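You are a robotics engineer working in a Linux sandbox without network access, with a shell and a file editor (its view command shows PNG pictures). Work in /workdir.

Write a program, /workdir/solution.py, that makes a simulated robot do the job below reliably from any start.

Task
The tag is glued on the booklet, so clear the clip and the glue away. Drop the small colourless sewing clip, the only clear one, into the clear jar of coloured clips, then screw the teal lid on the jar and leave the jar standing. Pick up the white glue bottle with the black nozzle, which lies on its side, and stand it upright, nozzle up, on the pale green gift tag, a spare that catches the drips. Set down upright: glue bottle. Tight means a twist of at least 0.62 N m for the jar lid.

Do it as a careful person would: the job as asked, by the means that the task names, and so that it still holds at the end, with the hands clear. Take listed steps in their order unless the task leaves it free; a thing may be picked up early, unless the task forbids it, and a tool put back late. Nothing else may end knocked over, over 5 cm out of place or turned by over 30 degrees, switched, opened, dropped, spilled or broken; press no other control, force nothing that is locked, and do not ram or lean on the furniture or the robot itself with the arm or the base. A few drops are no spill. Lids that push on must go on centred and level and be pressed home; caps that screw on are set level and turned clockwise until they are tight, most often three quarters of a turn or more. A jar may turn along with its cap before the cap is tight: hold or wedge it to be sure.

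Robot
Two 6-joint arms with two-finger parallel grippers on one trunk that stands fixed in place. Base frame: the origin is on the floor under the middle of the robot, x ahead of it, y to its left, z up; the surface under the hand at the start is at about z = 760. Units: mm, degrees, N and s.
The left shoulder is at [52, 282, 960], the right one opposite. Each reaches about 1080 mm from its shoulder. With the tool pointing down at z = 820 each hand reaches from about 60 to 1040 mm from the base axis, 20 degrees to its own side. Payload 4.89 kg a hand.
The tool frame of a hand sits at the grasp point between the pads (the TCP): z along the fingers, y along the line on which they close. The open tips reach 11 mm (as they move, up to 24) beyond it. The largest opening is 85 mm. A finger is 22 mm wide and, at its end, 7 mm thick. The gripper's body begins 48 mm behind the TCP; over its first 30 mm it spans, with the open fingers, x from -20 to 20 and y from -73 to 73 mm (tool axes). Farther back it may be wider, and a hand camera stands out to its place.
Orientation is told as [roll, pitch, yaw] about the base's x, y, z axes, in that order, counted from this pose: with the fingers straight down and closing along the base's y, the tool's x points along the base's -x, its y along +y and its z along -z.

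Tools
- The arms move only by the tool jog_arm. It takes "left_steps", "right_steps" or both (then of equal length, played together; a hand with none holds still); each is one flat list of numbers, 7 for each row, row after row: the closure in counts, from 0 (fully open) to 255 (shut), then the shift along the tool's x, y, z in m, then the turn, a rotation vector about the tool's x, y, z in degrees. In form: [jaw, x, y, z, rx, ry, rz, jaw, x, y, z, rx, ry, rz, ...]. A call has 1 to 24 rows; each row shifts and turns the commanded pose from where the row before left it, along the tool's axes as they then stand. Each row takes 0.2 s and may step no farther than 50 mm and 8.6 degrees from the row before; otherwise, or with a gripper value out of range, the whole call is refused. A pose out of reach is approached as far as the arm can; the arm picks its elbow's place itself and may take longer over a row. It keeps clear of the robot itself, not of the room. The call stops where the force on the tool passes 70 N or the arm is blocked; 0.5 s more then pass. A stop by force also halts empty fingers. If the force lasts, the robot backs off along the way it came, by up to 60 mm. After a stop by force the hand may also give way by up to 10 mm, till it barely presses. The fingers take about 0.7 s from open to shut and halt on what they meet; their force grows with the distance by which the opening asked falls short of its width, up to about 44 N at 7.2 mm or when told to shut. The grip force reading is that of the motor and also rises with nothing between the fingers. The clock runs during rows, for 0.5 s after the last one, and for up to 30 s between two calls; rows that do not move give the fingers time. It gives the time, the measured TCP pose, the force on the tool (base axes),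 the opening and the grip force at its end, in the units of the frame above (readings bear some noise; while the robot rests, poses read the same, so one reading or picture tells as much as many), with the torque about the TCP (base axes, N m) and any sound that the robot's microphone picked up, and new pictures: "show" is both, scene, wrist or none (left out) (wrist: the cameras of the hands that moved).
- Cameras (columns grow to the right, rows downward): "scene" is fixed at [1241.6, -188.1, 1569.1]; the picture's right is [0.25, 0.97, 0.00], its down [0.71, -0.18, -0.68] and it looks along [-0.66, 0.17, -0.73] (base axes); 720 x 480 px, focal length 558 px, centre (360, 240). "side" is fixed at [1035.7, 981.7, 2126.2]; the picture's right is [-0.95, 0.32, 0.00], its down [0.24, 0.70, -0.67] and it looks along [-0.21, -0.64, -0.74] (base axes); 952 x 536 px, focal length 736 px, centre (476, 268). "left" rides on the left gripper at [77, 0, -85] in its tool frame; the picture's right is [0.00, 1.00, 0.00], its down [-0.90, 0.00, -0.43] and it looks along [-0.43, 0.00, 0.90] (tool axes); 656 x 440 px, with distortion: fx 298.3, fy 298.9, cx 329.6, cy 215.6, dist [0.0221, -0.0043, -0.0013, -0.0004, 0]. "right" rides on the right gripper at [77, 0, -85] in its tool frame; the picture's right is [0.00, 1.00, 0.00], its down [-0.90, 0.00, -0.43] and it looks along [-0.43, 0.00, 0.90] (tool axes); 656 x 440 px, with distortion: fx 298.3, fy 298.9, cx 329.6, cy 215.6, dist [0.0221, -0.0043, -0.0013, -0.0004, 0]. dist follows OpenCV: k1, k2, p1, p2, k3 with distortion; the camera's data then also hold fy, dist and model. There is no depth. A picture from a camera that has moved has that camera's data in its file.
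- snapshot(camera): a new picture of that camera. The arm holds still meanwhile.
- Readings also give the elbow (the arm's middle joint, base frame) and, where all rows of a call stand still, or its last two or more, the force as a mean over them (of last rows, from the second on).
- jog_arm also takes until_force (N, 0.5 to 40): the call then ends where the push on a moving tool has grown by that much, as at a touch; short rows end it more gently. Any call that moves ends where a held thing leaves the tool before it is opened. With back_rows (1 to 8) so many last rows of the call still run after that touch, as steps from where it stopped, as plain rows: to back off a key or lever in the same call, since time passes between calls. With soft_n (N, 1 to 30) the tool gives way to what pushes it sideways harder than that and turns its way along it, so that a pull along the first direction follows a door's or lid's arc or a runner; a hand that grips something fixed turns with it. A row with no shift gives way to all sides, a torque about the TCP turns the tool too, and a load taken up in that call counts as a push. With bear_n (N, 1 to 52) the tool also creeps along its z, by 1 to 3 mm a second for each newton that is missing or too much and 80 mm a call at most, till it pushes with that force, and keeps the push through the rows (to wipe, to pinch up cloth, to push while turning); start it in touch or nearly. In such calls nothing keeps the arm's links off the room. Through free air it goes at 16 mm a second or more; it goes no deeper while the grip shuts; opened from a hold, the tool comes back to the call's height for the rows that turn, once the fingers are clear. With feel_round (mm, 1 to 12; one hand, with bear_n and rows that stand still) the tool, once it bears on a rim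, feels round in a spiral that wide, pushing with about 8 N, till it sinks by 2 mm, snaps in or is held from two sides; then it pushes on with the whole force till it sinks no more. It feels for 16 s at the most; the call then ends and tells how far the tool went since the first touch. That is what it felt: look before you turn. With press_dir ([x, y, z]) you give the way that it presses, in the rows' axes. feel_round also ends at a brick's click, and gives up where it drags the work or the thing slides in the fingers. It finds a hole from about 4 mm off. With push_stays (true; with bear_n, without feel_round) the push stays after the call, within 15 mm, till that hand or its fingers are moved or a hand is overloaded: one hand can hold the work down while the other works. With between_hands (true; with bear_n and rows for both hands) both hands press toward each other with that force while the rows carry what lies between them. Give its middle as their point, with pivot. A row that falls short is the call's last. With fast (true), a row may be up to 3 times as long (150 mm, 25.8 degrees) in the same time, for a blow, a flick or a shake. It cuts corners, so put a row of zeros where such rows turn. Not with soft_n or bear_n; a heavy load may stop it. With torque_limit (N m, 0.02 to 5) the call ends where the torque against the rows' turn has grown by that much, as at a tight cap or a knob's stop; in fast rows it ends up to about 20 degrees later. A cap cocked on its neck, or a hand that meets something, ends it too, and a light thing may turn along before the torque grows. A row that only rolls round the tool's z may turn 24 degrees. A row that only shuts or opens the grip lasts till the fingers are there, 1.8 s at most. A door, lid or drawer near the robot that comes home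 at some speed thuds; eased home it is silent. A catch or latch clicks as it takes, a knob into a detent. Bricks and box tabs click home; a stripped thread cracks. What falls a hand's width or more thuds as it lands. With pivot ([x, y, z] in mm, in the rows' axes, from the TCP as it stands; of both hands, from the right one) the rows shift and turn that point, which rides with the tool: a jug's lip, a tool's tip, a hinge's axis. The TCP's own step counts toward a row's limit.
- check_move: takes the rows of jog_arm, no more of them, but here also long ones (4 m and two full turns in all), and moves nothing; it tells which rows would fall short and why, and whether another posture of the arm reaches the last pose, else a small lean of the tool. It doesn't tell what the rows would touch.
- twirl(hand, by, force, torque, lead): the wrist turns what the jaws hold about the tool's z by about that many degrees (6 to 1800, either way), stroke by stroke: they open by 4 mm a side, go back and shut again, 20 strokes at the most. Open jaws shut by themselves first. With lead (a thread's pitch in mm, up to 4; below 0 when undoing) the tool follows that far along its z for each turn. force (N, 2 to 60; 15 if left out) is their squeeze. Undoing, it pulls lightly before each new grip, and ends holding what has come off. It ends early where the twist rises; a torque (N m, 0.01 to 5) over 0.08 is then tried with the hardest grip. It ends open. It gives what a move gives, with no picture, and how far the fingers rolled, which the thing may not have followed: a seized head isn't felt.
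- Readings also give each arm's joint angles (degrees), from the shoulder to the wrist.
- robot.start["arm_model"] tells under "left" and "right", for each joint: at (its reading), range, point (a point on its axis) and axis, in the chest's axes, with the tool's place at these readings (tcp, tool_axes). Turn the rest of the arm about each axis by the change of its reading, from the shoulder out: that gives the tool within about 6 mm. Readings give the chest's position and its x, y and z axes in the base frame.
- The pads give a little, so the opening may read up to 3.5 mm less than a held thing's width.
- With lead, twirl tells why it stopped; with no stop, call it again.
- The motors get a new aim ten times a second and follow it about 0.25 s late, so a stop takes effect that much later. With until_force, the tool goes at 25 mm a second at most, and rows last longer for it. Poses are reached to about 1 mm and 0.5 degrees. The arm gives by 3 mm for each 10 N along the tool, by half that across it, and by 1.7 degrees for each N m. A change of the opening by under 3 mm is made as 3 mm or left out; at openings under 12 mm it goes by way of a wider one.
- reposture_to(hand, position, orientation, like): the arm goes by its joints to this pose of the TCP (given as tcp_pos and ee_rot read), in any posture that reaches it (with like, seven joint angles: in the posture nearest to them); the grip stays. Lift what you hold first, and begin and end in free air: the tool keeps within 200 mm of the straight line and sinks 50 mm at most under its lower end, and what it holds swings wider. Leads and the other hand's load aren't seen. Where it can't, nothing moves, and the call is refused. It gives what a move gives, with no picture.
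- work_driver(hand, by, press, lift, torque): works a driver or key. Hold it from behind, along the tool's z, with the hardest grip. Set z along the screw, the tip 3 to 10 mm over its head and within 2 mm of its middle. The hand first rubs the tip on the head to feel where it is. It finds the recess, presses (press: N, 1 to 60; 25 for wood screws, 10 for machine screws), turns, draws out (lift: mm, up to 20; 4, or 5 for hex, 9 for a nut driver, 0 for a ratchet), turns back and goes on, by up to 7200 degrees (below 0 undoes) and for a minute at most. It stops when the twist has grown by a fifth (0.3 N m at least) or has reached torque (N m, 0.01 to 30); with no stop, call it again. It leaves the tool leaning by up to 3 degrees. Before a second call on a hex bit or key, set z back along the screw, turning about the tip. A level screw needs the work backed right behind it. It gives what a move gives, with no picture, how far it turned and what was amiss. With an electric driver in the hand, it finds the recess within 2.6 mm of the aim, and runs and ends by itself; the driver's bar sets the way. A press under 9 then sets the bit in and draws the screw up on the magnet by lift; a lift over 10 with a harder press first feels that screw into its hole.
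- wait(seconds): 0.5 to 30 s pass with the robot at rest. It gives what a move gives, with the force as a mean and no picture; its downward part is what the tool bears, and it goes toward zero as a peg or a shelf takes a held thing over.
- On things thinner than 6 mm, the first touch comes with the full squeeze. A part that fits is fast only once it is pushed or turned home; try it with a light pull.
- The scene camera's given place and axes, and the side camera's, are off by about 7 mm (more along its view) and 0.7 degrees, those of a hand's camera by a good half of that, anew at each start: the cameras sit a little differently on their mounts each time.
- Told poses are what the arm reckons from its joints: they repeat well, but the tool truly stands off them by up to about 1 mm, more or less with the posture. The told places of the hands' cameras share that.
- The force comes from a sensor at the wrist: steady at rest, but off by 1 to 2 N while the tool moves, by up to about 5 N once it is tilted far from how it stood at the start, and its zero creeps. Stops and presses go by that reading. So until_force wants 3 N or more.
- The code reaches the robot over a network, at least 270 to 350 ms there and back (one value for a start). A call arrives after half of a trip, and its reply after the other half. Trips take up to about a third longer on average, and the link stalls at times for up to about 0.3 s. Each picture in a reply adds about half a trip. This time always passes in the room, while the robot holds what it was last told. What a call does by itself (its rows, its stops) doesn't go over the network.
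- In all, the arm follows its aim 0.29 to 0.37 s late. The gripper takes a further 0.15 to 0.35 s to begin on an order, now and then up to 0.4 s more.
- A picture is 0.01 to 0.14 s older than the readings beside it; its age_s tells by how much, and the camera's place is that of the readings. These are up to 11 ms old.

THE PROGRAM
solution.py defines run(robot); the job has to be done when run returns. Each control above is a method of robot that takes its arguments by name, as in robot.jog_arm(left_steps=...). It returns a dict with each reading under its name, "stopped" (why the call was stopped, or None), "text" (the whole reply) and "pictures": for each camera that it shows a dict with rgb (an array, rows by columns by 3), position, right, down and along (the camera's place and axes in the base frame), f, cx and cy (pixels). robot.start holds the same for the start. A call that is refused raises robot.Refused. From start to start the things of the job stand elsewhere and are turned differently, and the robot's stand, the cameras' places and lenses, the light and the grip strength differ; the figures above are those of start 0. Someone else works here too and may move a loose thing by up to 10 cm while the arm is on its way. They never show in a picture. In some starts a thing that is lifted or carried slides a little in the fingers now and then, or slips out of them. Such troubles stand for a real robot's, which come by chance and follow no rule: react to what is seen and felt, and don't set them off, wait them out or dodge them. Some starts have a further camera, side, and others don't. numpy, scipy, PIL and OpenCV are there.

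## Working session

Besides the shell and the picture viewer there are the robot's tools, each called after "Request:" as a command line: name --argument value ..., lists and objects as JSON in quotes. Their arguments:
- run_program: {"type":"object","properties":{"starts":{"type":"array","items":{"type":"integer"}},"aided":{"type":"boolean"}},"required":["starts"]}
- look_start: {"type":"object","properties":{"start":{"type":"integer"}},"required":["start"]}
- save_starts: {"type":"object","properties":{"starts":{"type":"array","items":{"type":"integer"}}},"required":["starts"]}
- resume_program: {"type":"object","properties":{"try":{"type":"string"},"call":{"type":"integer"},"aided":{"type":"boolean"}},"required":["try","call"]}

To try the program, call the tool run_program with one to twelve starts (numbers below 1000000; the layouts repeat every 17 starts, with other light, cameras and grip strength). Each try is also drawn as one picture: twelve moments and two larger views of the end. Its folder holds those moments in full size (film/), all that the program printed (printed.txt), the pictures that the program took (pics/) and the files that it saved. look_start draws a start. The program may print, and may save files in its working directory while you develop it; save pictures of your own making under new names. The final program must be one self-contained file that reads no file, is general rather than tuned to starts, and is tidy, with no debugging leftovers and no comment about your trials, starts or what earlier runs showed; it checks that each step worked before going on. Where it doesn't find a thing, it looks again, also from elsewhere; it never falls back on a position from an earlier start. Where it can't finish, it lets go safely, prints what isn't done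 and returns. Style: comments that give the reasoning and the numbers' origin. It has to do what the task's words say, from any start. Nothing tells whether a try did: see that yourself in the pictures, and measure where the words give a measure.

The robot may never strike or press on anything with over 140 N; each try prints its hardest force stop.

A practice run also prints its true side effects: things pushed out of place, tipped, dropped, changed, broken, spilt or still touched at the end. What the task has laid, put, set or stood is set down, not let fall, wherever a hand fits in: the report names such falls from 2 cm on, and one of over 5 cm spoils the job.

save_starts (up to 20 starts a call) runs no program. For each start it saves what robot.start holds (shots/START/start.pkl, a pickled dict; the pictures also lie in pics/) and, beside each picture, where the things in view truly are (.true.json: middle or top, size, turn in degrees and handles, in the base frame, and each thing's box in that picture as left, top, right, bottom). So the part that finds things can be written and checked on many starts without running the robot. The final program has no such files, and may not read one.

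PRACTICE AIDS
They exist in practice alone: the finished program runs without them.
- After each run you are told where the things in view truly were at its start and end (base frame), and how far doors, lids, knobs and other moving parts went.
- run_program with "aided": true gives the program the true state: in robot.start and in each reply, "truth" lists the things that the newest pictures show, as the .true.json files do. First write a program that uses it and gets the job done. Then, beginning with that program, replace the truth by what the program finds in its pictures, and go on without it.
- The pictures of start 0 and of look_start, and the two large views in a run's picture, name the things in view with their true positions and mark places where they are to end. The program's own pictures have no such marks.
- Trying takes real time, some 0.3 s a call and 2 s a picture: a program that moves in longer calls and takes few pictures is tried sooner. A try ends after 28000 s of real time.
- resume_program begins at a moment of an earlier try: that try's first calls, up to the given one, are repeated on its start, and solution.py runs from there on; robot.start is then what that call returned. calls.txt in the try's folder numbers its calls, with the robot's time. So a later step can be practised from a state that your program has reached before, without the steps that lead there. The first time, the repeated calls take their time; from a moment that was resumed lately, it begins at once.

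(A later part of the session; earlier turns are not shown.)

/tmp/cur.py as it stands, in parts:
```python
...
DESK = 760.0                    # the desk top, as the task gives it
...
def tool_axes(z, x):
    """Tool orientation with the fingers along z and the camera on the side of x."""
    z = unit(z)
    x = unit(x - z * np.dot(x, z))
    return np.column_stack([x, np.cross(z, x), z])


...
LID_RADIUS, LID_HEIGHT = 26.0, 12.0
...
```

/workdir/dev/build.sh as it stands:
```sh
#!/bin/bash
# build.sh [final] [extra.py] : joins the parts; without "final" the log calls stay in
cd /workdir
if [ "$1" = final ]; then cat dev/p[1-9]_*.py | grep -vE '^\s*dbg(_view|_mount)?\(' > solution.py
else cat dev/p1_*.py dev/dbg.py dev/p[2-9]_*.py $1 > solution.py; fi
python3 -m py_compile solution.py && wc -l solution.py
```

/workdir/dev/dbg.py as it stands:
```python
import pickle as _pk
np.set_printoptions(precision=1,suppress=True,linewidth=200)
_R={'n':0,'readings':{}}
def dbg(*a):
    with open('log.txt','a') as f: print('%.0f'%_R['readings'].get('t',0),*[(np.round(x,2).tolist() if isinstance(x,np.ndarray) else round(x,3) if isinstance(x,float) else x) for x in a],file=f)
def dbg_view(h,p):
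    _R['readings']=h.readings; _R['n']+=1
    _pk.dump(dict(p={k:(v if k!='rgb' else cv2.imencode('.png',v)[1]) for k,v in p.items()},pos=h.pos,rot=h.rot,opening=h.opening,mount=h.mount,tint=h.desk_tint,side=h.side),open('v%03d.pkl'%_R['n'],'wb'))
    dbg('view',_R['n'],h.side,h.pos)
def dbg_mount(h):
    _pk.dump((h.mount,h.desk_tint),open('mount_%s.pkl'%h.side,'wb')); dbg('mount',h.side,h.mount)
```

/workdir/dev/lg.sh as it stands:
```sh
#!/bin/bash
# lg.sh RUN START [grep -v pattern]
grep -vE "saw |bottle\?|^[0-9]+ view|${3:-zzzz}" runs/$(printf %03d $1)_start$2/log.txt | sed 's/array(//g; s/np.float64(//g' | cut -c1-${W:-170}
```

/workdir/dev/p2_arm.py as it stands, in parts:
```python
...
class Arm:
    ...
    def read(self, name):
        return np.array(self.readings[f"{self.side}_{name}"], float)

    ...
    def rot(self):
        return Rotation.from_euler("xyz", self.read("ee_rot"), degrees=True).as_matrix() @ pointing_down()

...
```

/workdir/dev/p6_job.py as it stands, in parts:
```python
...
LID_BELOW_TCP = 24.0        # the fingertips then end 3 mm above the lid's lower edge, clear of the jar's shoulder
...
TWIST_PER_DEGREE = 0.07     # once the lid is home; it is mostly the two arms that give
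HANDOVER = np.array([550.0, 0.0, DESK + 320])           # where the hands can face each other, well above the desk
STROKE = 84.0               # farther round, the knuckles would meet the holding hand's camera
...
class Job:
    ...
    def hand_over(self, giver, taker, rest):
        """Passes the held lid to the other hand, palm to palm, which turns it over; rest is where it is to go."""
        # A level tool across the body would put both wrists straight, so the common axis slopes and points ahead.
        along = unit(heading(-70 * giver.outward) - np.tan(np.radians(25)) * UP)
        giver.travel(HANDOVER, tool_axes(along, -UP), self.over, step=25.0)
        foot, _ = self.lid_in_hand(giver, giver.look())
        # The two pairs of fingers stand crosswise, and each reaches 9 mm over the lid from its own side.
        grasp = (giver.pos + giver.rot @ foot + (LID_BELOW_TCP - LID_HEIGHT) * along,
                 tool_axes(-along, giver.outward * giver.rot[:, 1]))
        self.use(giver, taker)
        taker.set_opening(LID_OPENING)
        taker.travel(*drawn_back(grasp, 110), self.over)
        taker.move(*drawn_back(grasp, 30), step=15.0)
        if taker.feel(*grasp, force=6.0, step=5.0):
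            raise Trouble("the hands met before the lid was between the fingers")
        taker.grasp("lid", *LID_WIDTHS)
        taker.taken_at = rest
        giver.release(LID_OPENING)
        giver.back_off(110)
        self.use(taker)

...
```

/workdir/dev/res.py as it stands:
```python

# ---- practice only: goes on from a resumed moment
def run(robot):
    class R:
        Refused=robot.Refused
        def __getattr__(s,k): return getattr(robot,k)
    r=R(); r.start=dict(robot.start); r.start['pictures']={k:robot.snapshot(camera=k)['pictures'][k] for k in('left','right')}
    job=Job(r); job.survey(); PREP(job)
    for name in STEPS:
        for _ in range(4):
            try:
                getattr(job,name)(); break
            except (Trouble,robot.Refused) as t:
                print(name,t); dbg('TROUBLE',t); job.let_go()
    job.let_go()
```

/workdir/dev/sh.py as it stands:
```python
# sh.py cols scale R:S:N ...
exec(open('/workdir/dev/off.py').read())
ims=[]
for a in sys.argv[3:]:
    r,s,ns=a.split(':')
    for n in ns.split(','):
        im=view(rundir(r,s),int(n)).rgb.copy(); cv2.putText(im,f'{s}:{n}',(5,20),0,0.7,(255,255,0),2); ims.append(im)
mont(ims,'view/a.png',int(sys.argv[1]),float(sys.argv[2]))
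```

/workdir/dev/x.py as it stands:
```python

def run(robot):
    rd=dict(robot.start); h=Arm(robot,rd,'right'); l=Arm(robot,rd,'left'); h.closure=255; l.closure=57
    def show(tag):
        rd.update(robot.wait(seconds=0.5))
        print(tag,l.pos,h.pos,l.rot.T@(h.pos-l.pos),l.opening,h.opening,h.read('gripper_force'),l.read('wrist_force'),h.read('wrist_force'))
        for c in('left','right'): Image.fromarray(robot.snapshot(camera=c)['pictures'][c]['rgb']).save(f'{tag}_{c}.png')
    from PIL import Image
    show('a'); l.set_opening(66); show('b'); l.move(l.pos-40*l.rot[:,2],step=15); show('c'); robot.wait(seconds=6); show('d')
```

View /workdir/view/a.png

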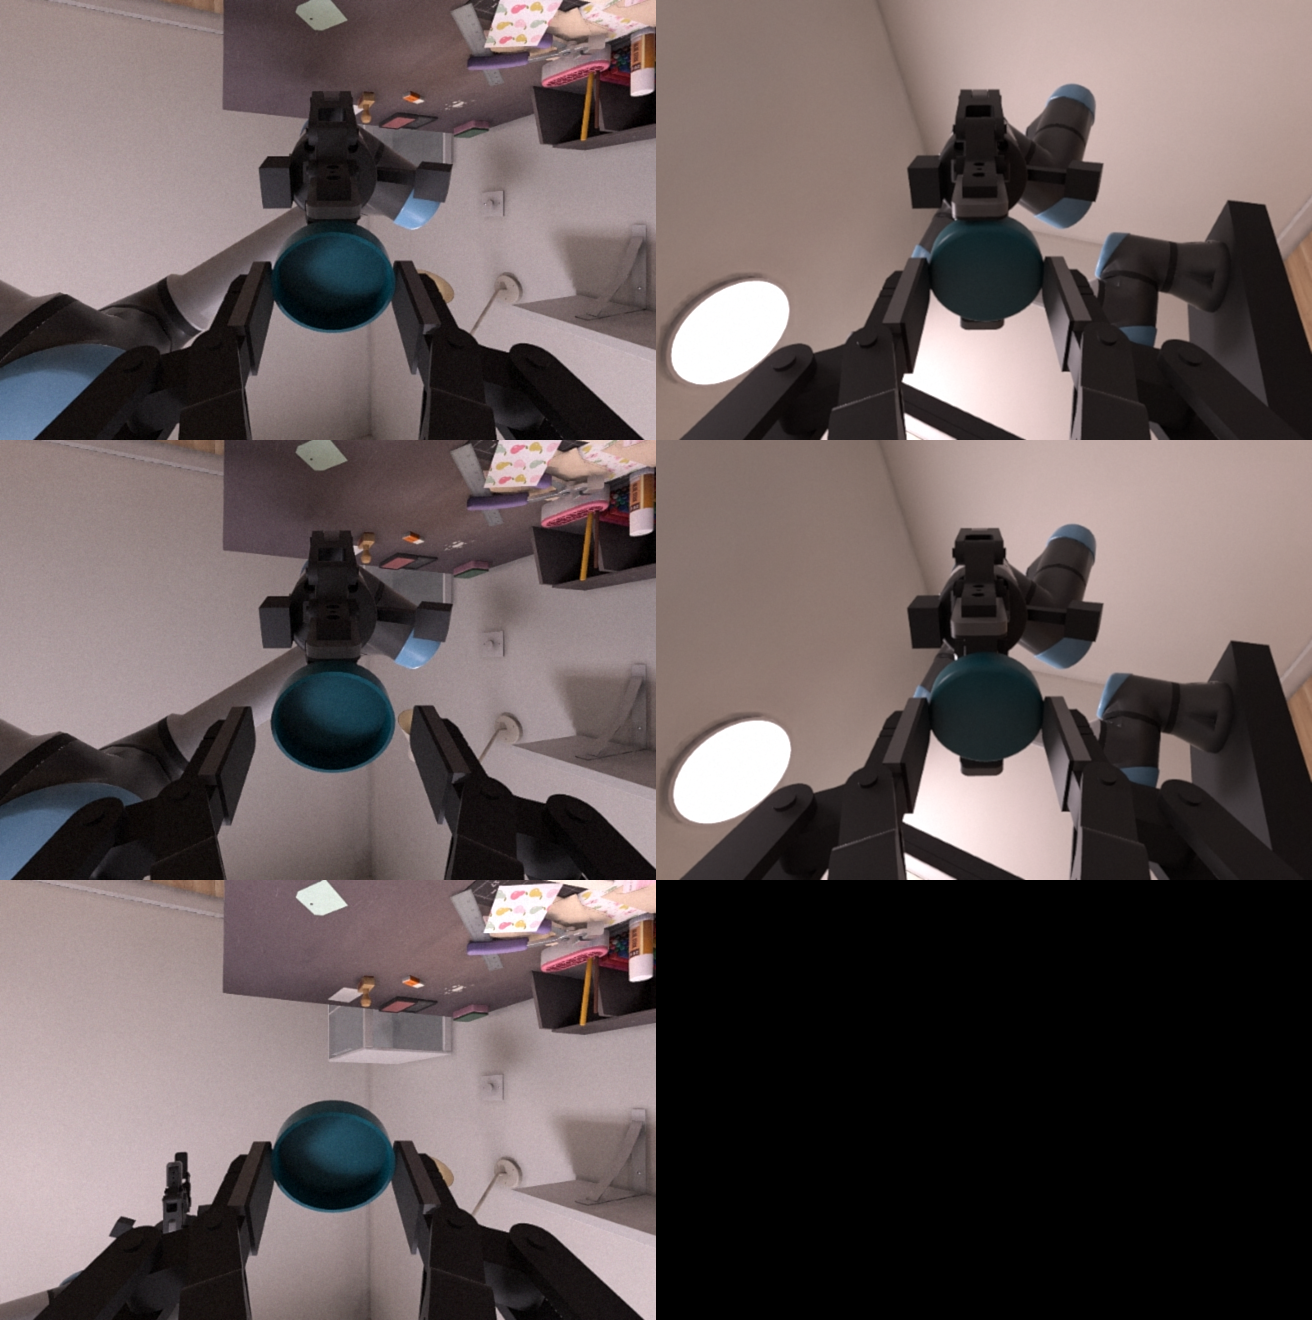

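```bash
cd /workdir && python3 - <<'EOF'
p='dev/p6_job.py'; s=open(p).read()
s=s.replace('''        # The two pairs of fingers stand crosswise, and each reaches 9 mm over the lid from its own side.
        grasp = (giver.pos + giver.rot @ foot + (LID_BELOW_TCP - LID_HEIGHT) * along,
                 tool_axes(-along, giver.outward * giver.rot[:, 1]))
''','''        # The two pairs of fingers stand crosswise. The second reaches 7 mm past the lid, since tilted arms sag.
        grasp = giver.pos + giver.rot @ foot + 2 * along, tool_axes(-along, giver.outward * giver.rot[:, 1])
''')
s=s.replace("HANDOVER = np.array([550.0, 0.0, DESK + 320])           # where the hands can face each other, well above the desk","HANDOVER = np.array([640.0, 0.0, DESK + 250])           # where the hands can face each other over the desk")
open(p,'w').write(s)
EOF
export OMP_NUM_THREADS=1; python3 dev/dry.py 0 100 flip 2>&1 | cut -c1-300 | tail -5
(cat dev/res.py; cat <<'EOF'
STEPS=['close_jar']
def PREP(job): job.lid_taken=True
EOF
) > dev/x.py; dev/build.sh dev/x.py
```

```text
14 of 14 ok; cpu max 5
{'link-link': 80, 'link-hand': 28, 'link-desk': 12, 'hand-desk': 8, 'hand-jar': 2, 'hand-lid': 19, 'hand-bottle': 13, 'link-jar': 32, 'link-bottle': 53, 'link-lid': 86, 'joint step': -19}
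1671 solution.py
```

Request:
resume_program --try "023_start33" --call 114

```text
start 33: the program ran to its end; ended at 508 s after 171 calls; force stops 0; side effects: none; picture: runs/030_start33/film.png
truly, at the start (base frame, mm): sewing clip middle [850.0, 24.0, 765.0], turned -112.0 degrees; clip jar middle [750.0, 30.0, 793.0], turned -90.0 degrees; glue bottle middle [951.0, 14.0, 782.0], turned 146.0 degrees; plain gift tag middle [657.0, -307.0, 760.0], turned -39.0 degrees; jar lid middle [750.0, 160.0, 766.0], turned -90.0 degrees; clip jaw middle [749.0, 26.0, 789.0], turned to -0.0 degrees (shut 0.0, open 32.0); sewing clip middle [752.0, 28.0, 789.0], turned -90.0 degrees; sewing clip middle [750.0, 38.0, 779.0], turned 0.0 degrees; sewing clip middle [750.0, 25.0, 779.0], turned 0.0 degrees; clip jaw middle [737.0, 28.0, 769.0], turned to -0.0 degrees (shut 0.0, open 32.0); sewing clip middle [739.0, 30.0, 769.0], turned -90.0 degrees; tag end middle [640.0, -328.0, 760.0], turned to 0.0 degrees (shut 0.0, open 80.0); clip jaw middle [752.0, 22.0, 779.0], turned to -0.0 degrees (shut 0.0, open 32.0); clip jaw middle [762.0, 28.0, 769.0], turned to -0.0 degrees (shut 0.0, open 32.0); sewing clip middle [764.0, 30.0, 769.0], turned -90.0 degrees
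truly, at the end (base frame, mm): sewing clip middle [733.0, 23.0, 777.0], turned -157.0 degrees; clip jar middle [750.0, 31.0, 793.0], turned -89.0 degrees; glue bottle middle [951.0, 14.0, 782.0], turned 146.0 degrees; plain gift tag middle [657.0, -307.0, 760.0], turned -39.0 degrees
truly, parts that move: clip jaw turns from 0 (shut) to 32 (open) degrees: -0 at the start, -0 to -0 on the way, -0 at the end; clip jaw turns from 0 (shut) to 32 (open) degrees: -0 at the start, -0 to -0 on the way, -0 at the end; tag end turns from 0 (shut) to 80 (open) degrees: 0 at the start, 0 to 0 on the way, 0 at the end; clip jaw turns from 0 (shut) to 32 (open) degrees: -0 at the start, -0 to -0 on the way, -0 at the end; clip jaw turns from 0 (shut) to 32 (open) degrees: -0 at the start, -0 to -0 on the way, -0 at the end; clip jaw turns from 0 (shut) to 32 (open) degrees: -0 at the start, -0 to -0 on the way, -0 at the end; clip jaw turns from 0 (shut) to 32 (open) degrees: -0 at the start, -0 to -0 on the way, -0 at the end; clip jaw turns from 0 (shut) to 32 (open) degrees: -0 at the start, -0 to -0 on the way, -0 at the end
```

```bash
cd /workdir && dev/lg.sh 30 33 '   turn' | tail -n +4; grep "   turn" runs/030_start33/log.txt | tail -3
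```

```text
270 plan right 110.0 -28.0
284 over lid [747.21, 150.68, 760.0] [746.75, 152.21, 760.0]
290 upturned? True [747.5, 150.5, 790.1]
303 over lid [747.17, 150.93, 760.0] [747.21, 150.68, 760.0]
310 grasp lid 52.1 [747.6, 150.7, 783.9]
319 near [1.4, -3.69, 1.12] 0.895
319 lid in hand [-2.69, 0.06, 27.1] [0.05, 0.0, -1.0]
337 grasp lid 52.1 [650.6, -24.6, 999.3]
342 miss [1.24, -0.11, -4.36] [-0.15, -0.4, 0.21]
362 set_down True [-0.44, -0.06, -3.0] [-0.7, -0.3, 1.3] [0.05, -0.1, 0.0]
375 jar_in 0.124 [749.49, 30.38, 760.0] [749.29, 30.38, 760.0]
381 jar_in 0.089 [748.89, 31.98, 760.0] [749.49, 30.38, 760.0]
386 grasp jar 56.7 [751.5, 24.7, 789.2]
394 jar_in 0.111 [749.29, 30.78, 760.0] [748.89, 31.98, 760.0]
402 over lid [667.48, 138.55, 760.0] [667.24, 138.86, 760.0]
409 grasp lid 51.1 [668.3, 138.8, 784.3]
414 near [-0.07, 0.14, -0.53] 0.966
414 lid in hand [0.15, -0.02, 24.53] [-0.02, 0.0, -1.0]
419 lid touch [-0.06, -0.17, -1.03] [0.0, -0.9, 0.2]
422    press [0.72, -2.63, -7.47] [-3.4, 5.3, 10.7] [-0.09, 0.28, -0.07]
424    press [0.75, -2.22, -7.83] [-4.9, 4.1, 12.4] [-0.19, 0.35, -0.05]
429 miss [0.6, -1.4, -5.2] [0.8, 0.2, -0.0]
433 near [-0.05, -0.34, 1.03] 1.0
433 seated ([749.2,  30.4, 820. ]), [-0.,  0.,  1.])) [749.29, 30.78, 819.0] [749.29, 30.78, 760.0]
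438 grasp lid 52.1 [749.2, 30.6, 843.6]
453 grasp lid 51.4 [749.1, 30.8, 841.9]
469 grasp lid 51.1 [749.3, 30.8, 841.1]
484 grasp lid 51.1 [748.9, 31.1, 839.6]
494 miss [-2.7, -2.4, 0.8] [0.0, 0.5, 0.3]
499 jar_in 0.018 [748.69, 31.98, 760.0] [749.29, 30.78, 760.0]
485    turn 261 0.68 [749.4, 30.9, 839.6] [1.1, -1.2, 0.2]
486    turn 263 0.78 [749.5, 31.0, 839.9] [1.0, -1.2, 0.9]
487    turn 265 0.85 [749.7, 30.9, 840.0] [0.6, -0.9, 0.1]
```

```bash
cd /workdir && (cat dev/inj.py; echo "INJECT=[('clip',2,10),('clip',2,10),('clip',3,10),('lid',2,11),('bottle',3,16)]") > dev/x.py; dev/build.sh dev/x.py; cat dev/sum.py
```

```text
1679 solution.py
# sum.py RUN : key figures per start
import sys,glob,re
for d in sorted(glob.glob(f'/workdir/runs/{int(sys.argv[1]):03d}_start*'),key=lambda d:int(d.split('start')[1])):
    L=open(d+'/log.txt').read().replace('array(','').replace('np.float64(','').splitlines()
    g=lambda k:[l.split(k,1)[1].strip() for l in L if k in l]
    tw=[l.split()[2:4] for l in L if '   turn' in l][-3:]
    print(d.split('_')[-1],'| clip',[re.findall(r'\(([\d.]{4})',c)[:2] for c in g('  close')],[c.split()[0] for c in g('grasp clip')],
      '| rings',[c.split()[0] for c in g('jar_in')],'| near',[c.split()[-1] for c in g(' near ')],'| touch',[c.split(']')[0].split(',')[-1] for c in g('lid touch')],'| tw',' '.join(':'.join(t) for t in tw),
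      '| up',' '.join(g(' upright ')),'| tag',g('on tag'),'| T',len(g('TROUBLE')))
```

Request:
run_program --starts '[38,39,40,41,42,43]'

```text
start 38: the program ran to its end; ended at 746 s after 409 calls; force stops 0; side effects: none; picture: runs/031_start38/film.png
truly, at the start (base frame, mm): sewing clip middle [851.0, 186.0, 765.0], turned -66.0 degrees; clip jar middle [750.0, 30.0, 793.0], turned -90.0 degrees; glue bottle middle [951.0, 14.0, 782.0], turned 146.0 degrees; plain gift tag middle [703.0, -325.0, 760.0], turned -31.0 degrees; jar lid middle [750.0, 160.0, 766.0], turned -90.0 degrees; clip jaw middle [749.0, 26.0, 789.0], turned to -0.0 degrees (shut 0.0, open 32.0); sewing clip middle [752.0, 28.0, 789.0], turned -90.0 degrees; sewing clip middle [750.0, 38.0, 779.0], turned 0.0 degrees; tag end middle [689.0, -348.0, 760.0], turned to 0.0 degrees (shut 0.0, open 80.0); clip jaw middle [752.0, 35.0, 779.0], turned to -0.0 degrees (shut 0.0, open 32.0); sewing clip middle [750.0, 25.0, 779.0], turned 0.0 degrees; clip jaw middle [737.0, 28.0, 769.0], turned to -0.0 degrees (shut 0.0, open 32.0); sewing clip middle [739.0, 30.0, 769.0], turned -90.0 degrees; clip jaw middle [752.0, 22.0, 779.0], turned to -0.0 degrees (shut 0.0, open 32.0); sewing clip middle [764.0, 30.0, 769.0], turned -90.0 degrees
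truly, at the end (base frame, mm): sewing clip middle [736.0, 38.0, 776.0], turned 78.0 degrees; clip jar middle [750.0, 30.0, 793.0], turned -89.0 degrees; glue bottle middle [698.0, -333.0, 835.0], turned 150.0 degrees; plain gift tag middle [703.0, -325.0, 760.0], turned -31.0 degrees
truly, parts that move: clip jaw turns from 0 (shut) to 32 (open) degrees: -0 at the start, -0 to -0 on the way, -0 at the end; tag end turns from 0 (shut) to 80 (open) degrees: 0 at the start, -0.1 to 0 on the way, 0 at the end; clip jaw turns from 0 (shut) to 32 (open) degrees: -0 at the start, -0 to -0 on the way, -0 at the end; clip jaw turns from 0 (shut) to 32 (open) degrees: -0 at the start, -0 to -0 on the way, -0 at the end; clip jaw turns from 0 (shut) to 32 (open) degrees: -0 at the start, -0 to -0 on the way, -0 at the end; clip jaw turns from 0 (shut) to 32 (open) degrees: -0 at the start, -0 to -0 on the way, -0 at the end; tin lid turns from 0 (shut) to 115 (open) degrees: -0 at the start, -0 to -0 on the way, -0 at the end; clip jaw turns from 0 (shut) to 32 (open) degrees: 2 at the start, 1.7 to 2 on the way, 1.7 at the end
Could not drop the clear clip into the jar: the left arm was stopped: practice drop.
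Could not drop the clear clip into the jar: the left arm was stopped: practice drop.
Could not drop the clear clip into the jar: the left arm was stopped: practice drop.
Could not screw the lid on the jar: the left arm was stopped: practice drop.
Could not stand the glue bottle on the green tag: the right arm was stopped: practice drop.
Done.

start 39: the program ran to its end; ended at 563 s after 300 calls; force stops 0; side effects: none; picture: runs/031_start39/film.png
truly, at the start (base frame, mm): sewing clip middle [875.0, 169.0, 765.0], turned -66.0 degrees; clip jar middle [700.0, 80.0, 793.0], turned -90.0 degrees; glue bottle middle [901.0, 64.0, 782.0], turned 146.0 degrees; plain gift tag middle [648.0, -372.0, 760.0], turned -98.0 degrees; jar lid middle [700.0, 210.0, 766.0], turned -90.0 degrees; clip jaw middle [699.0, 76.0, 789.0], turned to -0.0 degrees (shut 0.0, open 32.0); sewing clip middle [702.0, 78.0, 789.0], turned -90.0 degrees; sewing clip middle [700.0, 88.0, 779.0], turned 0.0 degrees; tag end middle [621.0, -369.0, 760.0], turned to 0.0 degrees (shut 0.0, open 80.0); clip jaw middle [702.0, 85.0, 779.0], turned to -0.0 degrees (shut 0.0, open 32.0); sewing clip middle [700.0, 75.0, 779.0], turned 0.0 degrees; clip jaw middle [687.0, 78.0, 769.0], turned to -0.0 degrees (shut 0.0, open 32.0); sewing clip middle [689.0, 80.0, 769.0], turned -90.0 degrees; clip jaw middle [702.0, 72.0, 779.0], turned to -0.0 degrees (shut 0.0, open 32.0); clip jaw middle [701.0, 82.0, 769.0], turned to -0.0 degrees (shut 0.0, open 32.0); clip jaw middle [712.0, 78.0, 769.0], turned to -0.0 degrees (shut 0.0, open 32.0)
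truly, at the end (base frame, mm): sewing clip middle [697.0, 119.0, 765.0], turned 161.0 degrees; clip jar middle [700.0, 80.0, 793.0], turned -90.0 degrees; glue bottle middle [901.0, 64.0, 782.0], turned 146.0 degrees; plain gift tag middle [648.0, -372.0, 760.0], turned -98.0 degrees; pliers handle middle [966.0, -241.0, 774.0], turned to -0.0 degrees (shut 0.0, open 8.0); ruler middle [916.0, -271.0, 762.0], turned -33.0 degrees; eraser middle [910.0, -470.0, 766.0], turned -20.0 degrees; luggage tag middle [969.0, -221.0, 763.0], turned -179.0 degrees; pencil middle [1107.0, -213.0, 840.0], turned -91.0 degrees; luggage tag middle [995.0, -207.0, 763.0], turned 174.0 degrees; punch pliers middle [963.0, -197.0, 775.0], turned 22.0 degrees; embossing stylus middle [1109.0, -200.0, 831.0], turned -90.0 degrees; tool stand middle [1090.0, -228.0, 778.0], turned -92.0 degrees; offcut card middle [879.0, -221.0, 760.0], turned 19.0 degrees; luggage tag middle [986.0, -184.0, 764.0], turned 159.0 degrees; luggage tag middle [998.0, -181.0, 763.0], turned 176.0 degrees
truly, parts that move: clip jaw turns from 0 (shut) to 32 (open) degrees: -0 at the start, -0 to -0 on the way, -0 at the end; tag end turns from 0 (shut) to 80 (open) degrees: 0 at the start, 0 to 0 on the way, 0 at the end; clip jaw turns from 0 (shut) to 32 (open) degrees: -0 at the start, -0 to -0 on the way, -0 at the end; clip jaw turns from 0 (shut) to 32 (open) degrees: -0 at the start, -0 to -0 on the way, -0 at the end; clip jaw turns from 0 (shut) to 32 (open) degrees: -0 at the start, -0 to -0 on the way, -0 at the end; clip jaw turns from 0 (shut) to 32 (open) degrees: -0 at the start, -0 to -0 on the way, -0 at the end; clip jaw turns from 0 (shut) to 32 (open) degrees: -0 at the start, -0 to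 -0 on the way, -0 at the end; clip jaw turns from 0 (shut) to 32 (open) degrees: -0 at the start, -0 to -0 on the way, -0 at the end
Could not drop the clear clip into the jar: the left arm was stopped: practice drop.
Could not drop the clear clip into the jar: the fingers shut to 0 mm, which is not the clip.
Could not drop the clear clip into the jar: the left arm was stopped: practice drop.
Could not drop the clear clip into the jar: the left arm was stopped: practice drop.
Could not drop the clear clip into the jar: the clear clip is nowhere to be seen within reach.
Could not drop the clear clip into the jar: the right arm was stopped in row 8 (right hand): the arm was blocked (hand on something outside); the commanded pose is now the measured one.
Not done: drop the clear clip into the jar; screw the lid on the jar; stand the glue bottle on the green tag.

start 40: the program ran to its end; ended at 692 s after 361 calls; force stops 0; side effects: none; picture: runs/031_start40/film.png
truly, at the start (base frame, mm): sewing clip middle [846.0, 102.0, 765.0], turned 72.0 degrees; clip jar middle [750.0, -20.0, 793.0], turned -90.0 degrees; glue bottle middle [951.0, -36.0, 782.0], turned 146.0 degrees; plain gift tag middle [613.0, -11.0, 760.0], turned -29.0 degrees; tag end middle [600.0, -34.0, 760.0], turned to 0.0 degrees (shut 0.0, open 80.0); clip jaw middle [749.0, -24.0, 789.0], turned to -0.0 degrees (shut 0.0, open 32.0); sewing clip middle [752.0, -22.0, 789.0], turned -90.0 degrees; clip jaw middle [752.0, -28.0, 779.0], turned to -0.0 degrees (shut 0.0, open 32.0); sewing clip middle [750.0, -25.0, 779.0], turned 0.0 degrees; clip jaw middle [737.0, -22.0, 769.0], turned to -0.0 degrees (shut 0.0, open 32.0); clip jaw middle [752.0, -15.0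, 779.0], turned to -0.0 degrees (shut 0.0, open 32.0); sewing clip middle [739.0, -20.0, 769.0], turned -90.0 degrees; sewing clip middle [750.0, -12.0, 779.0], turned 0.0 degrees; clip jaw middle [751.0, -18.0, 769.0], turned to -0.0 degrees (shut 0.0, open 32.0); clip jaw middle [762.0, -22.0, 769.0], turned to -0.0 degrees (shut 0.0, open 32.0); sewing clip middle [764.0, -20.0, 769.0], turned -90.0 degrees
truly, at the end (base frame, mm): sewing clip middle [748.0, -4.0, 777.0], turned 79.0 degrees; clip jar middle [749.0, -20.0, 793.0], turned -88.0 degrees; glue bottle middle [609.0, -18.0, 835.0], turned 150.0 degrees; plain gift tag middle [613.0, -11.0, 760.0], turned -29.0 degrees
truly, parts that move: tag end turns from 0 (shut) to 80 (open) degrees: 0 at the start, -0.1 to 0.1 on the way, 0.1 at the end; clip jaw turns from 0 (shut) to 32 (open) degrees: -0 at the start, -0 to -0 on the way, -0 at the end; clip jaw turns from 0 (shut) to 32 (open) degrees: -0 at the start, -0 to -0 on the way, -0 at the end; clip jaw turns from 0 (shut) to 32 (open) degrees: -0 at the start, -0 to -0 on the way, -0 at the end; clip jaw turns from 0 (shut) to 32 (open) degrees: -0 at the start, -0 to -0 on the way, -0 at the end; clip jaw turns from 0 (shut) to 32 (open) degrees: -0 at the start, -0 to -0 on the way, -0 at the end; clip jaw turns from 0 (shut) to 32 (open) degrees: -0 at the start, -0 to -0 on the way, -0 at the end; clip jaw turns from 0 (shut) to 32 (open) degrees: -0 at the start, -0 to -0 on the way, -0 at the end
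Could not drop the clear clip into the jar: the left arm was stopped: practice drop.
Could not drop the clear clip into the jar: the left arm was stopped: practice drop.
Could not drop the clear clip into the jar: the left arm was stopped: practice drop.
Could not screw the lid on the jar: the left arm was stopped: practice drop.
Could not stand the glue bottle on the green tag: the right arm was stopped: practice drop.
Done.

start 41: the program ran to its end; ended at 605 s after 293 calls; force stops 0; side effects: none; picture: runs/031_start41/film.png
truly, at the start (base frame, mm): sewing clip middle [917.0, -86.0, 765.0], turned -5.0 degrees; clip jar middle [750.0, 30.0, 793.0], turned -90.0 degrees; glue bottle middle [951.0, 14.0, 782.0], turned 146.0 degrees; plain gift tag middle [624.0, -316.0, 760.0], turned 12.0 degrees; jar lid middle [750.0, 160.0, 766.0], turned -90.0 degrees; sewing clip middle [750.0, 38.0, 779.0], turned 0.0 degrees; sewing clip middle [752.0, 28.0, 789.0], turned -90.0 degrees; clip jaw middle [749.0, 26.0, 789.0], turned to -0.0 degrees (shut 0.0, open 32.0); clip jaw middle [752.0, 35.0, 779.0], turned to -0.0 degrees (shut 0.0, open 32.0); sewing clip middle [750.0, 25.0, 779.0], turned 0.0 degrees; sewing clip middle [739.0, 30.0, 769.0], turned -90.0 degrees; clip jaw middle [737.0, 28.0, 769.0], turned to -0.0 degrees (shut 0.0, open 32.0); clip jaw middle [752.0, 22.0, 779.0], turned to -0.0 degrees (shut 0.0, open 32.0); clip jaw middle [751.0, 32.0, 769.0], turned to -0.0 degrees (shut 0.0, open 32.0); tag end middle [630.0, -342.0, 760.0], turned to 0.0 degrees (shut 0.0, open 80.0); sewing clip middle [764.0, 30.0, 769.0], turned -90.0 degrees
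truly, at the end (base frame, mm): sewing clip middle [933.0, -63.0, 765.0], turned -126.0 degrees; clip jar middle [750.0, 30.0, 793.0], turned -90.0 degrees; glue bottle middle [951.0, 14.0, 782.0], turned 146.0 degrees; plain gift tag middle [624.0, -316.0, 760.0], turned 12.0 degrees
truly, parts that move: clip jaw turns from 0 (shut) to 32 (open) degrees: -0 at the start, -0 to -0 on the way, -0 at the end; clip jaw turns from 0 (shut) to 32 (open) degrees: -0 at the start, -0 to -0 on the way, -0 at the end; clip jaw turns from 0 (shut) to 32 (open) degrees: -0 at the start, -0 to -0 on the way, -0 at the end; clip jaw turns from 0 (shut) to 32 (open) degrees: -0 at the start, -0 to -0 on the way, -0 at the end; clip jaw turns from 0 (shut) to 32 (open) degrees: -0 at the start, -0 to -0 on the way, -0 at the end; tag end turns from 0 (shut) to 80 (open) degrees: 0 at the start, 0 to 0 on the way, 0 at the end; clip jaw turns from 0 (shut) to 32 (open) degrees: -0 at the start, -0 to -0 on the way, -0 at the end; tin lid turns from 0 (shut) to 115 (open) degrees: -0 at the start, -0 to -0 on the way, -0 at the end
Could not drop the clear clip into the jar: the right arm was stopped: practice drop.
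Could not drop the clear clip into the jar: the right arm was stopped: practice drop.
Could not drop the clear clip into the jar: the clear clip is nowhere to be seen within reach.
Could not drop the clear clip into the jar: the clear clip is nowhere to be seen within reach.
Could not drop the clear clip into the jar: the clear clip is nowhere to be seen within reach.
Could not drop the clear clip into the jar: the clear clip is nowhere to be seen within reach.
Not done: drop the clear clip into the jar; screw the lid on the jar; stand the glue bottle on the green tag.

start 42: the program ran to its end; ended at 238 s after 122 calls; force stops 0; side effects: none; picture: runs/031_start42/film.png
truly, at the start (base frame, mm): sewing clip middle [866.0, 163.0, 765.0], turned 31.0 degrees; clip jar middle [700.0, 30.0, 793.0], turned -90.0 degrees; glue bottle middle [901.0, 14.0, 782.0], turned 146.0 degrees; plain gift tag middle [635.0, -296.0, 760.0], turned 159.0 degrees; tag end middle [645.0, -271.0, 760.0], turned to 0.0 degrees (shut 0.0, open 80.0); clip jaw middle [699.0, 26.0, 789.0], turned to -0.0 degrees (shut 0.0, open 32.0); sewing clip middle [702.0, 28.0, 789.0], turned -90.0 degrees; clip jaw middle [702.0, 22.0, 779.0], turned to -0.0 degrees (shut 0.0, open 32.0); sewing clip middle [700.0, 25.0, 779.0], turned 0.0 degrees; clip jaw middle [702.0, 35.0, 779.0], turned to -0.0 degrees (shut 0.0, open 32.0); clip jaw middle [687.0, 28.0, 769.0], turned to -0.0 degrees (shut 0.0, open 32.0); sewing clip middle [700.0, 38.0, 779.0], turned 0.0 degrees; sewing clip middle [689.0, 30.0, 769.0], turned -90.0 degrees; clip jaw middle [701.0, 32.0, 769.0], turned to -0.0 degrees (shut 0.0, open 32.0); clip jaw middle [712.0, 28.0, 769.0], turned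 to -0.0 degrees (shut 0.0, open 32.0); jar lid middle [700.0, 160.0, 766.0], turned -90.0 degrees
truly, at the end (base frame, mm): sewing clip middle [898.0, 175.0, 765.0], turned 13.0 degrees; clip jar middle [700.0, 30.0, 793.0], turned -90.0 degrees; glue bottle middle [901.0, 14.0, 782.0], turned 146.0 degrees; plain gift tag middle [635.0, -296.0, 760.0], turned 159.0 degrees
truly, parts that move: tag end turns from 0 (shut) to 80 (open) degrees: 0 at the start, 0 to 0 on the way, -0 at the end; clip jaw turns from 0 (shut) to 32 (open) degrees: -0 at the start, -0 to -0 on the way, -0 at the end; clip jaw turns from 0 (shut) to 32 (open) degrees: -0 at the start, -0 to -0 on the way, -0 at the end; clip jaw turns from 0 (shut) to 32 (open) degrees: -0 at the start, -0 to -0 on the way, -0 at the end; clip jaw turns from 0 (shut) to 32 (open) degrees: -0 at the start, -0 to -0 on the way, -0 at the end; clip jaw turns from 0 (shut) to 32 (open) degrees: -0 at the start, -0 to -0 on the way, -0 at the end; clip jaw turns from 0 (shut) to 32 (open) degrees: -0 at the start, -0 to -0 on the way, -0 at the end; clip jaw turns from 0 (shut) to 32 (open) degrees: -0 at the start, -0 to -0 on the way, -0 at the end
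Could not drop the clear clip into the jar: the left arm was stopped: practice drop.
Could not drop the clear clip into the jar: the fingers shut to 0 mm, which is not the clip.
Could not drop the clear clip into the jar: the fingertips did not come down beside the clip.
Could not drop the clear clip into the jar: the fingertips did not come down beside the clip.
Could not drop the clear clip into the jar: the fingertips did not come down beside the clip.
Could not drop the clear clip into the jar: the fingertips did not come down beside the clip.
Not done: drop the clear clip into the jar; screw the lid on the jar; stand the glue bottle on the green tag.

start 43: the program ran to its end; ended at 854 s after 454 calls; force stops 0; side effects: none; picture: runs/031_start43/film.png
truly, at the start (base frame, mm): sewing clip middle [904.0, 140.0, 765.0], turned -155.0 degrees; clip jar middle [750.0, 30.0, 793.0], turned -90.0 degrees; glue bottle middle [951.0, 14.0, 782.0], turned 146.0 degrees; plain gift tag middle [602.0, -14.0, 760.0], turned 109.0 degrees; jar lid middle [750.0, 160.0, 766.0], turned -90.0 degrees; tag end middle [628.0, -5.0, 760.0], turned to 0.0 degrees (shut 0.0, open 80.0); clip jaw middle [749.0, 26.0, 789.0], turned to -0.0 degrees (shut 0.0, open 32.0); sewing clip middle [750.0, 38.0, 779.0], turned 0.0 degrees; sewing clip middle [752.0, 28.0, 789.0], turned -90.0 degrees; clip jaw middle [752.0, 35.0, 779.0], turned to -0.0 degrees (shut 0.0, open 32.0); sewing clip middle [750.0, 25.0, 779.0], turned 0.0 degrees; clip jaw middle [737.0, 28.0, 769.0], turned to -0.0 degrees (shut 0.0, open 32.0); clip jaw middle [752.0, 22.0, 779.0], turned to -0.0 degrees (shut 0.0, open 32.0); sewing clip middle [739.0, 30.0, 769.0],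 turned -90.0 degrees; sewing clip middle [764.0, 30.0, 769.0], turned -90.0 degrees
truly, at the end (base frame, mm): sewing clip middle [737.0, 31.0, 786.0], turned 165.0 degrees; clip jar middle [750.0, 30.0, 793.0], turned -88.0 degrees; glue bottle middle [610.0, -11.0, 835.0], turned 150.0 degrees; plain gift tag middle [602.0, -14.0, 760.0], turned 109.0 degrees
truly, parts that move: tag end turns from 0 (shut) to 80 (open) degrees: 0 at the start, -0.1 to 0.2 on the way, 0.1 at the end; clip jaw turns from 0 (shut) to 32 (open) degrees: -0 at the start, -0 to -0 on the way, -0 at the end; clip jaw turns from 0 (shut) to 32 (open) degrees: -0 at the start, -0 to -0 on the way, -0 at the end; clip jaw turns from 0 (shut) to 32 (open) degrees: -0 at the start, -0 to -0 on the way, -0 at the end; clip jaw turns from 0 (shut) to 32 (open) degrees: -0 at the start, -0 to -0 on the way, -0 at the end; clip jaw turns from 0 (shut) to 32 (open) degrees: -0 at the start, -0 to -0 on the way, -0 at the end; clip jaw turns from 0 (shut) to 32 (open) degrees: 2 at the start, 2 to 2.2 on the way, 2.2 at the end; tin lid turns from 0 (shut) to 115 (open) degrees: -0 at the start, -0 to -0 on the way, -0 at the end
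Could not drop the clear clip into the jar: the left arm was stopped: practice drop.
Could not drop the clear clip into the jar: the left arm was stopped: practice drop.
Could not drop the clear clip into the jar: the left arm was stopped: practice drop.
Could not screw the lid on the jar: the left arm was stopped: practice drop.
Could not stand the glue bottle on the green tag: the right arm was stopped: practice drop.
Could not stand the glue bottle on the green tag: the bottle does not show between the fingers.
Done.
```

```bash
cd /workdir && f(){ grep -vE "saw |bottle\?" runs/031_start$1/log.txt | sed 's/array(//g; s/np.float64(//g; s/\([0-9]\.[0-9][0-9]\)[0-9]*/\1/g' | cut -c1-190; }; echo == 42; f 42 | tail -n +11; echo == 41; f 41 | tail -n +11 | head -50
```

```text
== 42
58 clip [865.19, 162.5, 766.0] 31.60 left [865.19, 162.5, 786.24] [-0.0, 0.0, 24.59]
76 view 9 left [865.6, 162.5, 841.2]
76   close [(0.74, [865.1, 162.3, 766. ]), 30.96)]
86 grasp clip 9.9 [865.4, 162.5, 786.7]
93 INJECTED clip [774.0, 89.0, 879.6] 0.0
93 TROUBLE the left arm was stopped: practice drop
99 clip [865.05, 162.32, 761.65] -148.39 left [865.05, 162.32, 786.24] [-0.0, 0.0, 24.59]
108 view 10 left [865.2, 162.2, 841.6]
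108   close [(0.83, [827.7, 138.7, 766. ]), 19.17)]
108 clip [827.66, 138.68, 766.0] 19.17 left [827.66, 138.68, 786.24] [-0.0, 0.0, 24.59]
116 view 11 left [828.0, 138.4, 841.4]
116   close [(0.82, [827.4, 138.9, 766. ]), 16.69)]
126 grasp clip 0.0 [827.5, 138.8, 787.1]
126 TROUBLE the fingers shut to 0 mm, which is not the clip
134 clip [827.44, 138.94, 761.65] -160.82 left [827.44, 138.94, 786.24] [-0.0, 0.0, 24.59]
144 view 12 left [826.7, 138.1, 841.1]
144   close [(1.03, [895.9, 174.8, 766. ]), 11.30)]
144 clip [895.87, 174.78, 766.0] 11.31 left [895.87, 174.78, 786.24] [-0.0, 0.0, 24.59]
152 view 13 left [895.5, 174.4, 840.9]
152   close [(0.86, [897. , 174.7, 766. ]), 12.26)]
158 TROUBLE the fingertips did not come down beside the clip
167 miss [0.7, -2.5, 2.4] [0.0, 0.0, 0.0]
167 clip [897.04, 174.75, 761.65] -168.69 left [897.04, 174.75, 786.24] [-0.0, 0.0, 24.59]
176 view 14 left [897.7, 174.9, 842.0]
176   close [(0.90, [897.5, 174.7, 766. ]), 13.24)]
182 TROUBLE the fingertips did not come down beside the clip
190 clip [897.49, 174.69, 761.65] -168.69 left [897.49, 174.69, 786.24] [-0.0, 0.0, 24.59]
199 view 15 left [897.6, 175.8, 841.0]
199   close [(0.86, [897.1, 175. , 766. ]), 14.62)]
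205 TROUBLE the fingertips did not come down beside the clip
213 clip [897.12, 175.0, 761.65] -168.69 left [897.12, 175.0, 786.24] [-0.0, 0.0, 24.59]
224 view 16 left [897.2, 174.8, 840.5]
224   close [(0.92, [897.3, 174.7, 766. ]), 11.30)]
230 TROUBLE the fingertips did not come down beside the clip
== 41
59 mount right [76.79, -4.7, -83.83, -20.02, -19.92, 88.68]
59 clip [915.95, -85.15, 766.0] 175.60 right [916.7, -85.21, 787.99] [6.0, 0.0, 24.59]
72 view 9 right [916.8, -85.0, 843.4]
72   close [(0.95, [915.4, -85.8, 766. ]), 175.03)]
81 grasp clip 10.1 [916.4, -85.1, 788.6]
85 INJECTED clip [916.3, -86.0, 869.7] 0.0
85 TROUBLE the right arm was stopped: practice drop
92 clip [915.4, -85.81, 762.7] 175.60 right [916.16, -85.87, 787.99] [6.0, 0.0, 24.59]
102 view 10 right [917.0, -86.2, 843.6]
102   close [(0.43, [905.8, -84.3, 766. ]), 6.11)]
102 clip [905.85, -84.29, 766.0] 6.11 right [906.6, -84.21, 787.99] [6.0, 0.0, 24.59]
106 view 11 right [906.2, -84.5, 842.5]
106   close [(0.42, [905.6, -84.3, 766. ]), 4.08)]
116 grasp clip 10.1 [906.4, -84.3, 788.8]
121 INJECTED clip [906.6, -84.2, 880.1] 0.0
121 TROUBLE the right arm was stopped: practice drop
128 clip [905.58, -84.29, 762.7] -173.88 right [906.33, -84.21, 787.99] [6.0, 0.0, 24.59]
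139 view 12 right [905.6, -83.8, 842.4]
139   close [(2.22, [928.6, -68.3, 766. ]), 45.0)]
139 clip [901.07, -195.67, 766.0] 21.80 right [901.07, -195.67, 786.24] [-0.0, 0.0, 24.59]
150 view 13 right [901.8, -196.3, 841.3]
150   close []
157 view 14 right [905.6, -210.6, 975.5]
157 clip [955.0, -99.0, 766.0] 0.0 right [955.76, -99.0, 787.99] [6.0, 0.0, 24.59]
165 view 15 right [955.8, -98.5, 843.7]
165   close []
170 view 16 right [918.6, -112.6, 973.2]
183 view 17 right [619.2, -198.8, 1018.8]
187 view 18 right [830.0, -160.7, 950.0]
193 view 19 right [840.4, -150.3, 960.8]
202 view 20 right [779.8, -59.9, 960.2]
216 view 21 left [619.9, 200.0, 1020.1]
220 view 22 left [829.9, 161.3, 949.4]
226 view 23 left [840.1, 149.5, 960.0]
235 view 24 left [780.3, 60.0, 959.5]
235 clip [928.86, -67.52, 766.0] 53.13 right [925.89, -67.16, 788.08] [-0.0, 0.0, 24.59]
256 view 25 right [926.6, -66.3, 843.1]
256   close []
263 view 26 right [892.7, -83.2, 973.4]
263 clip [955.04, -98.21, 766.0] 163.30 right [954.21, -97.96, 788.61] [10.0, 0.0, 24.59]
270 view 27 right [955.2, -98.0, 843.5]
270   close [(1.30, [934.1, -61.8, 766. ]), 48.01)]
270 clip [900.59, -195.9, 766.0] 20.55 right [900.59, -195.9, 786.24] [-0.0, 0.0, 24.59]
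279 view 28 right [900.3, -195.8, 840.9]
279   close []
287 view 29 right [905.3, -211.8, 974.4]
287 clip [848.0, 161.0, 766.0] 90.0 left [848.0, 161.0, 786.24] [-0.0, 0.0, 24.59]
300 view 30 left [848.3, 161.8, 841.1]
300   close []
307 view 31 left [866.8, 167.0, 976.6]
```

```bash
cd /workdir && python3 dev/sh.py 2 1.0 31:42:11,13 31:41:12,25,27,26
```

```text
(no output)
```

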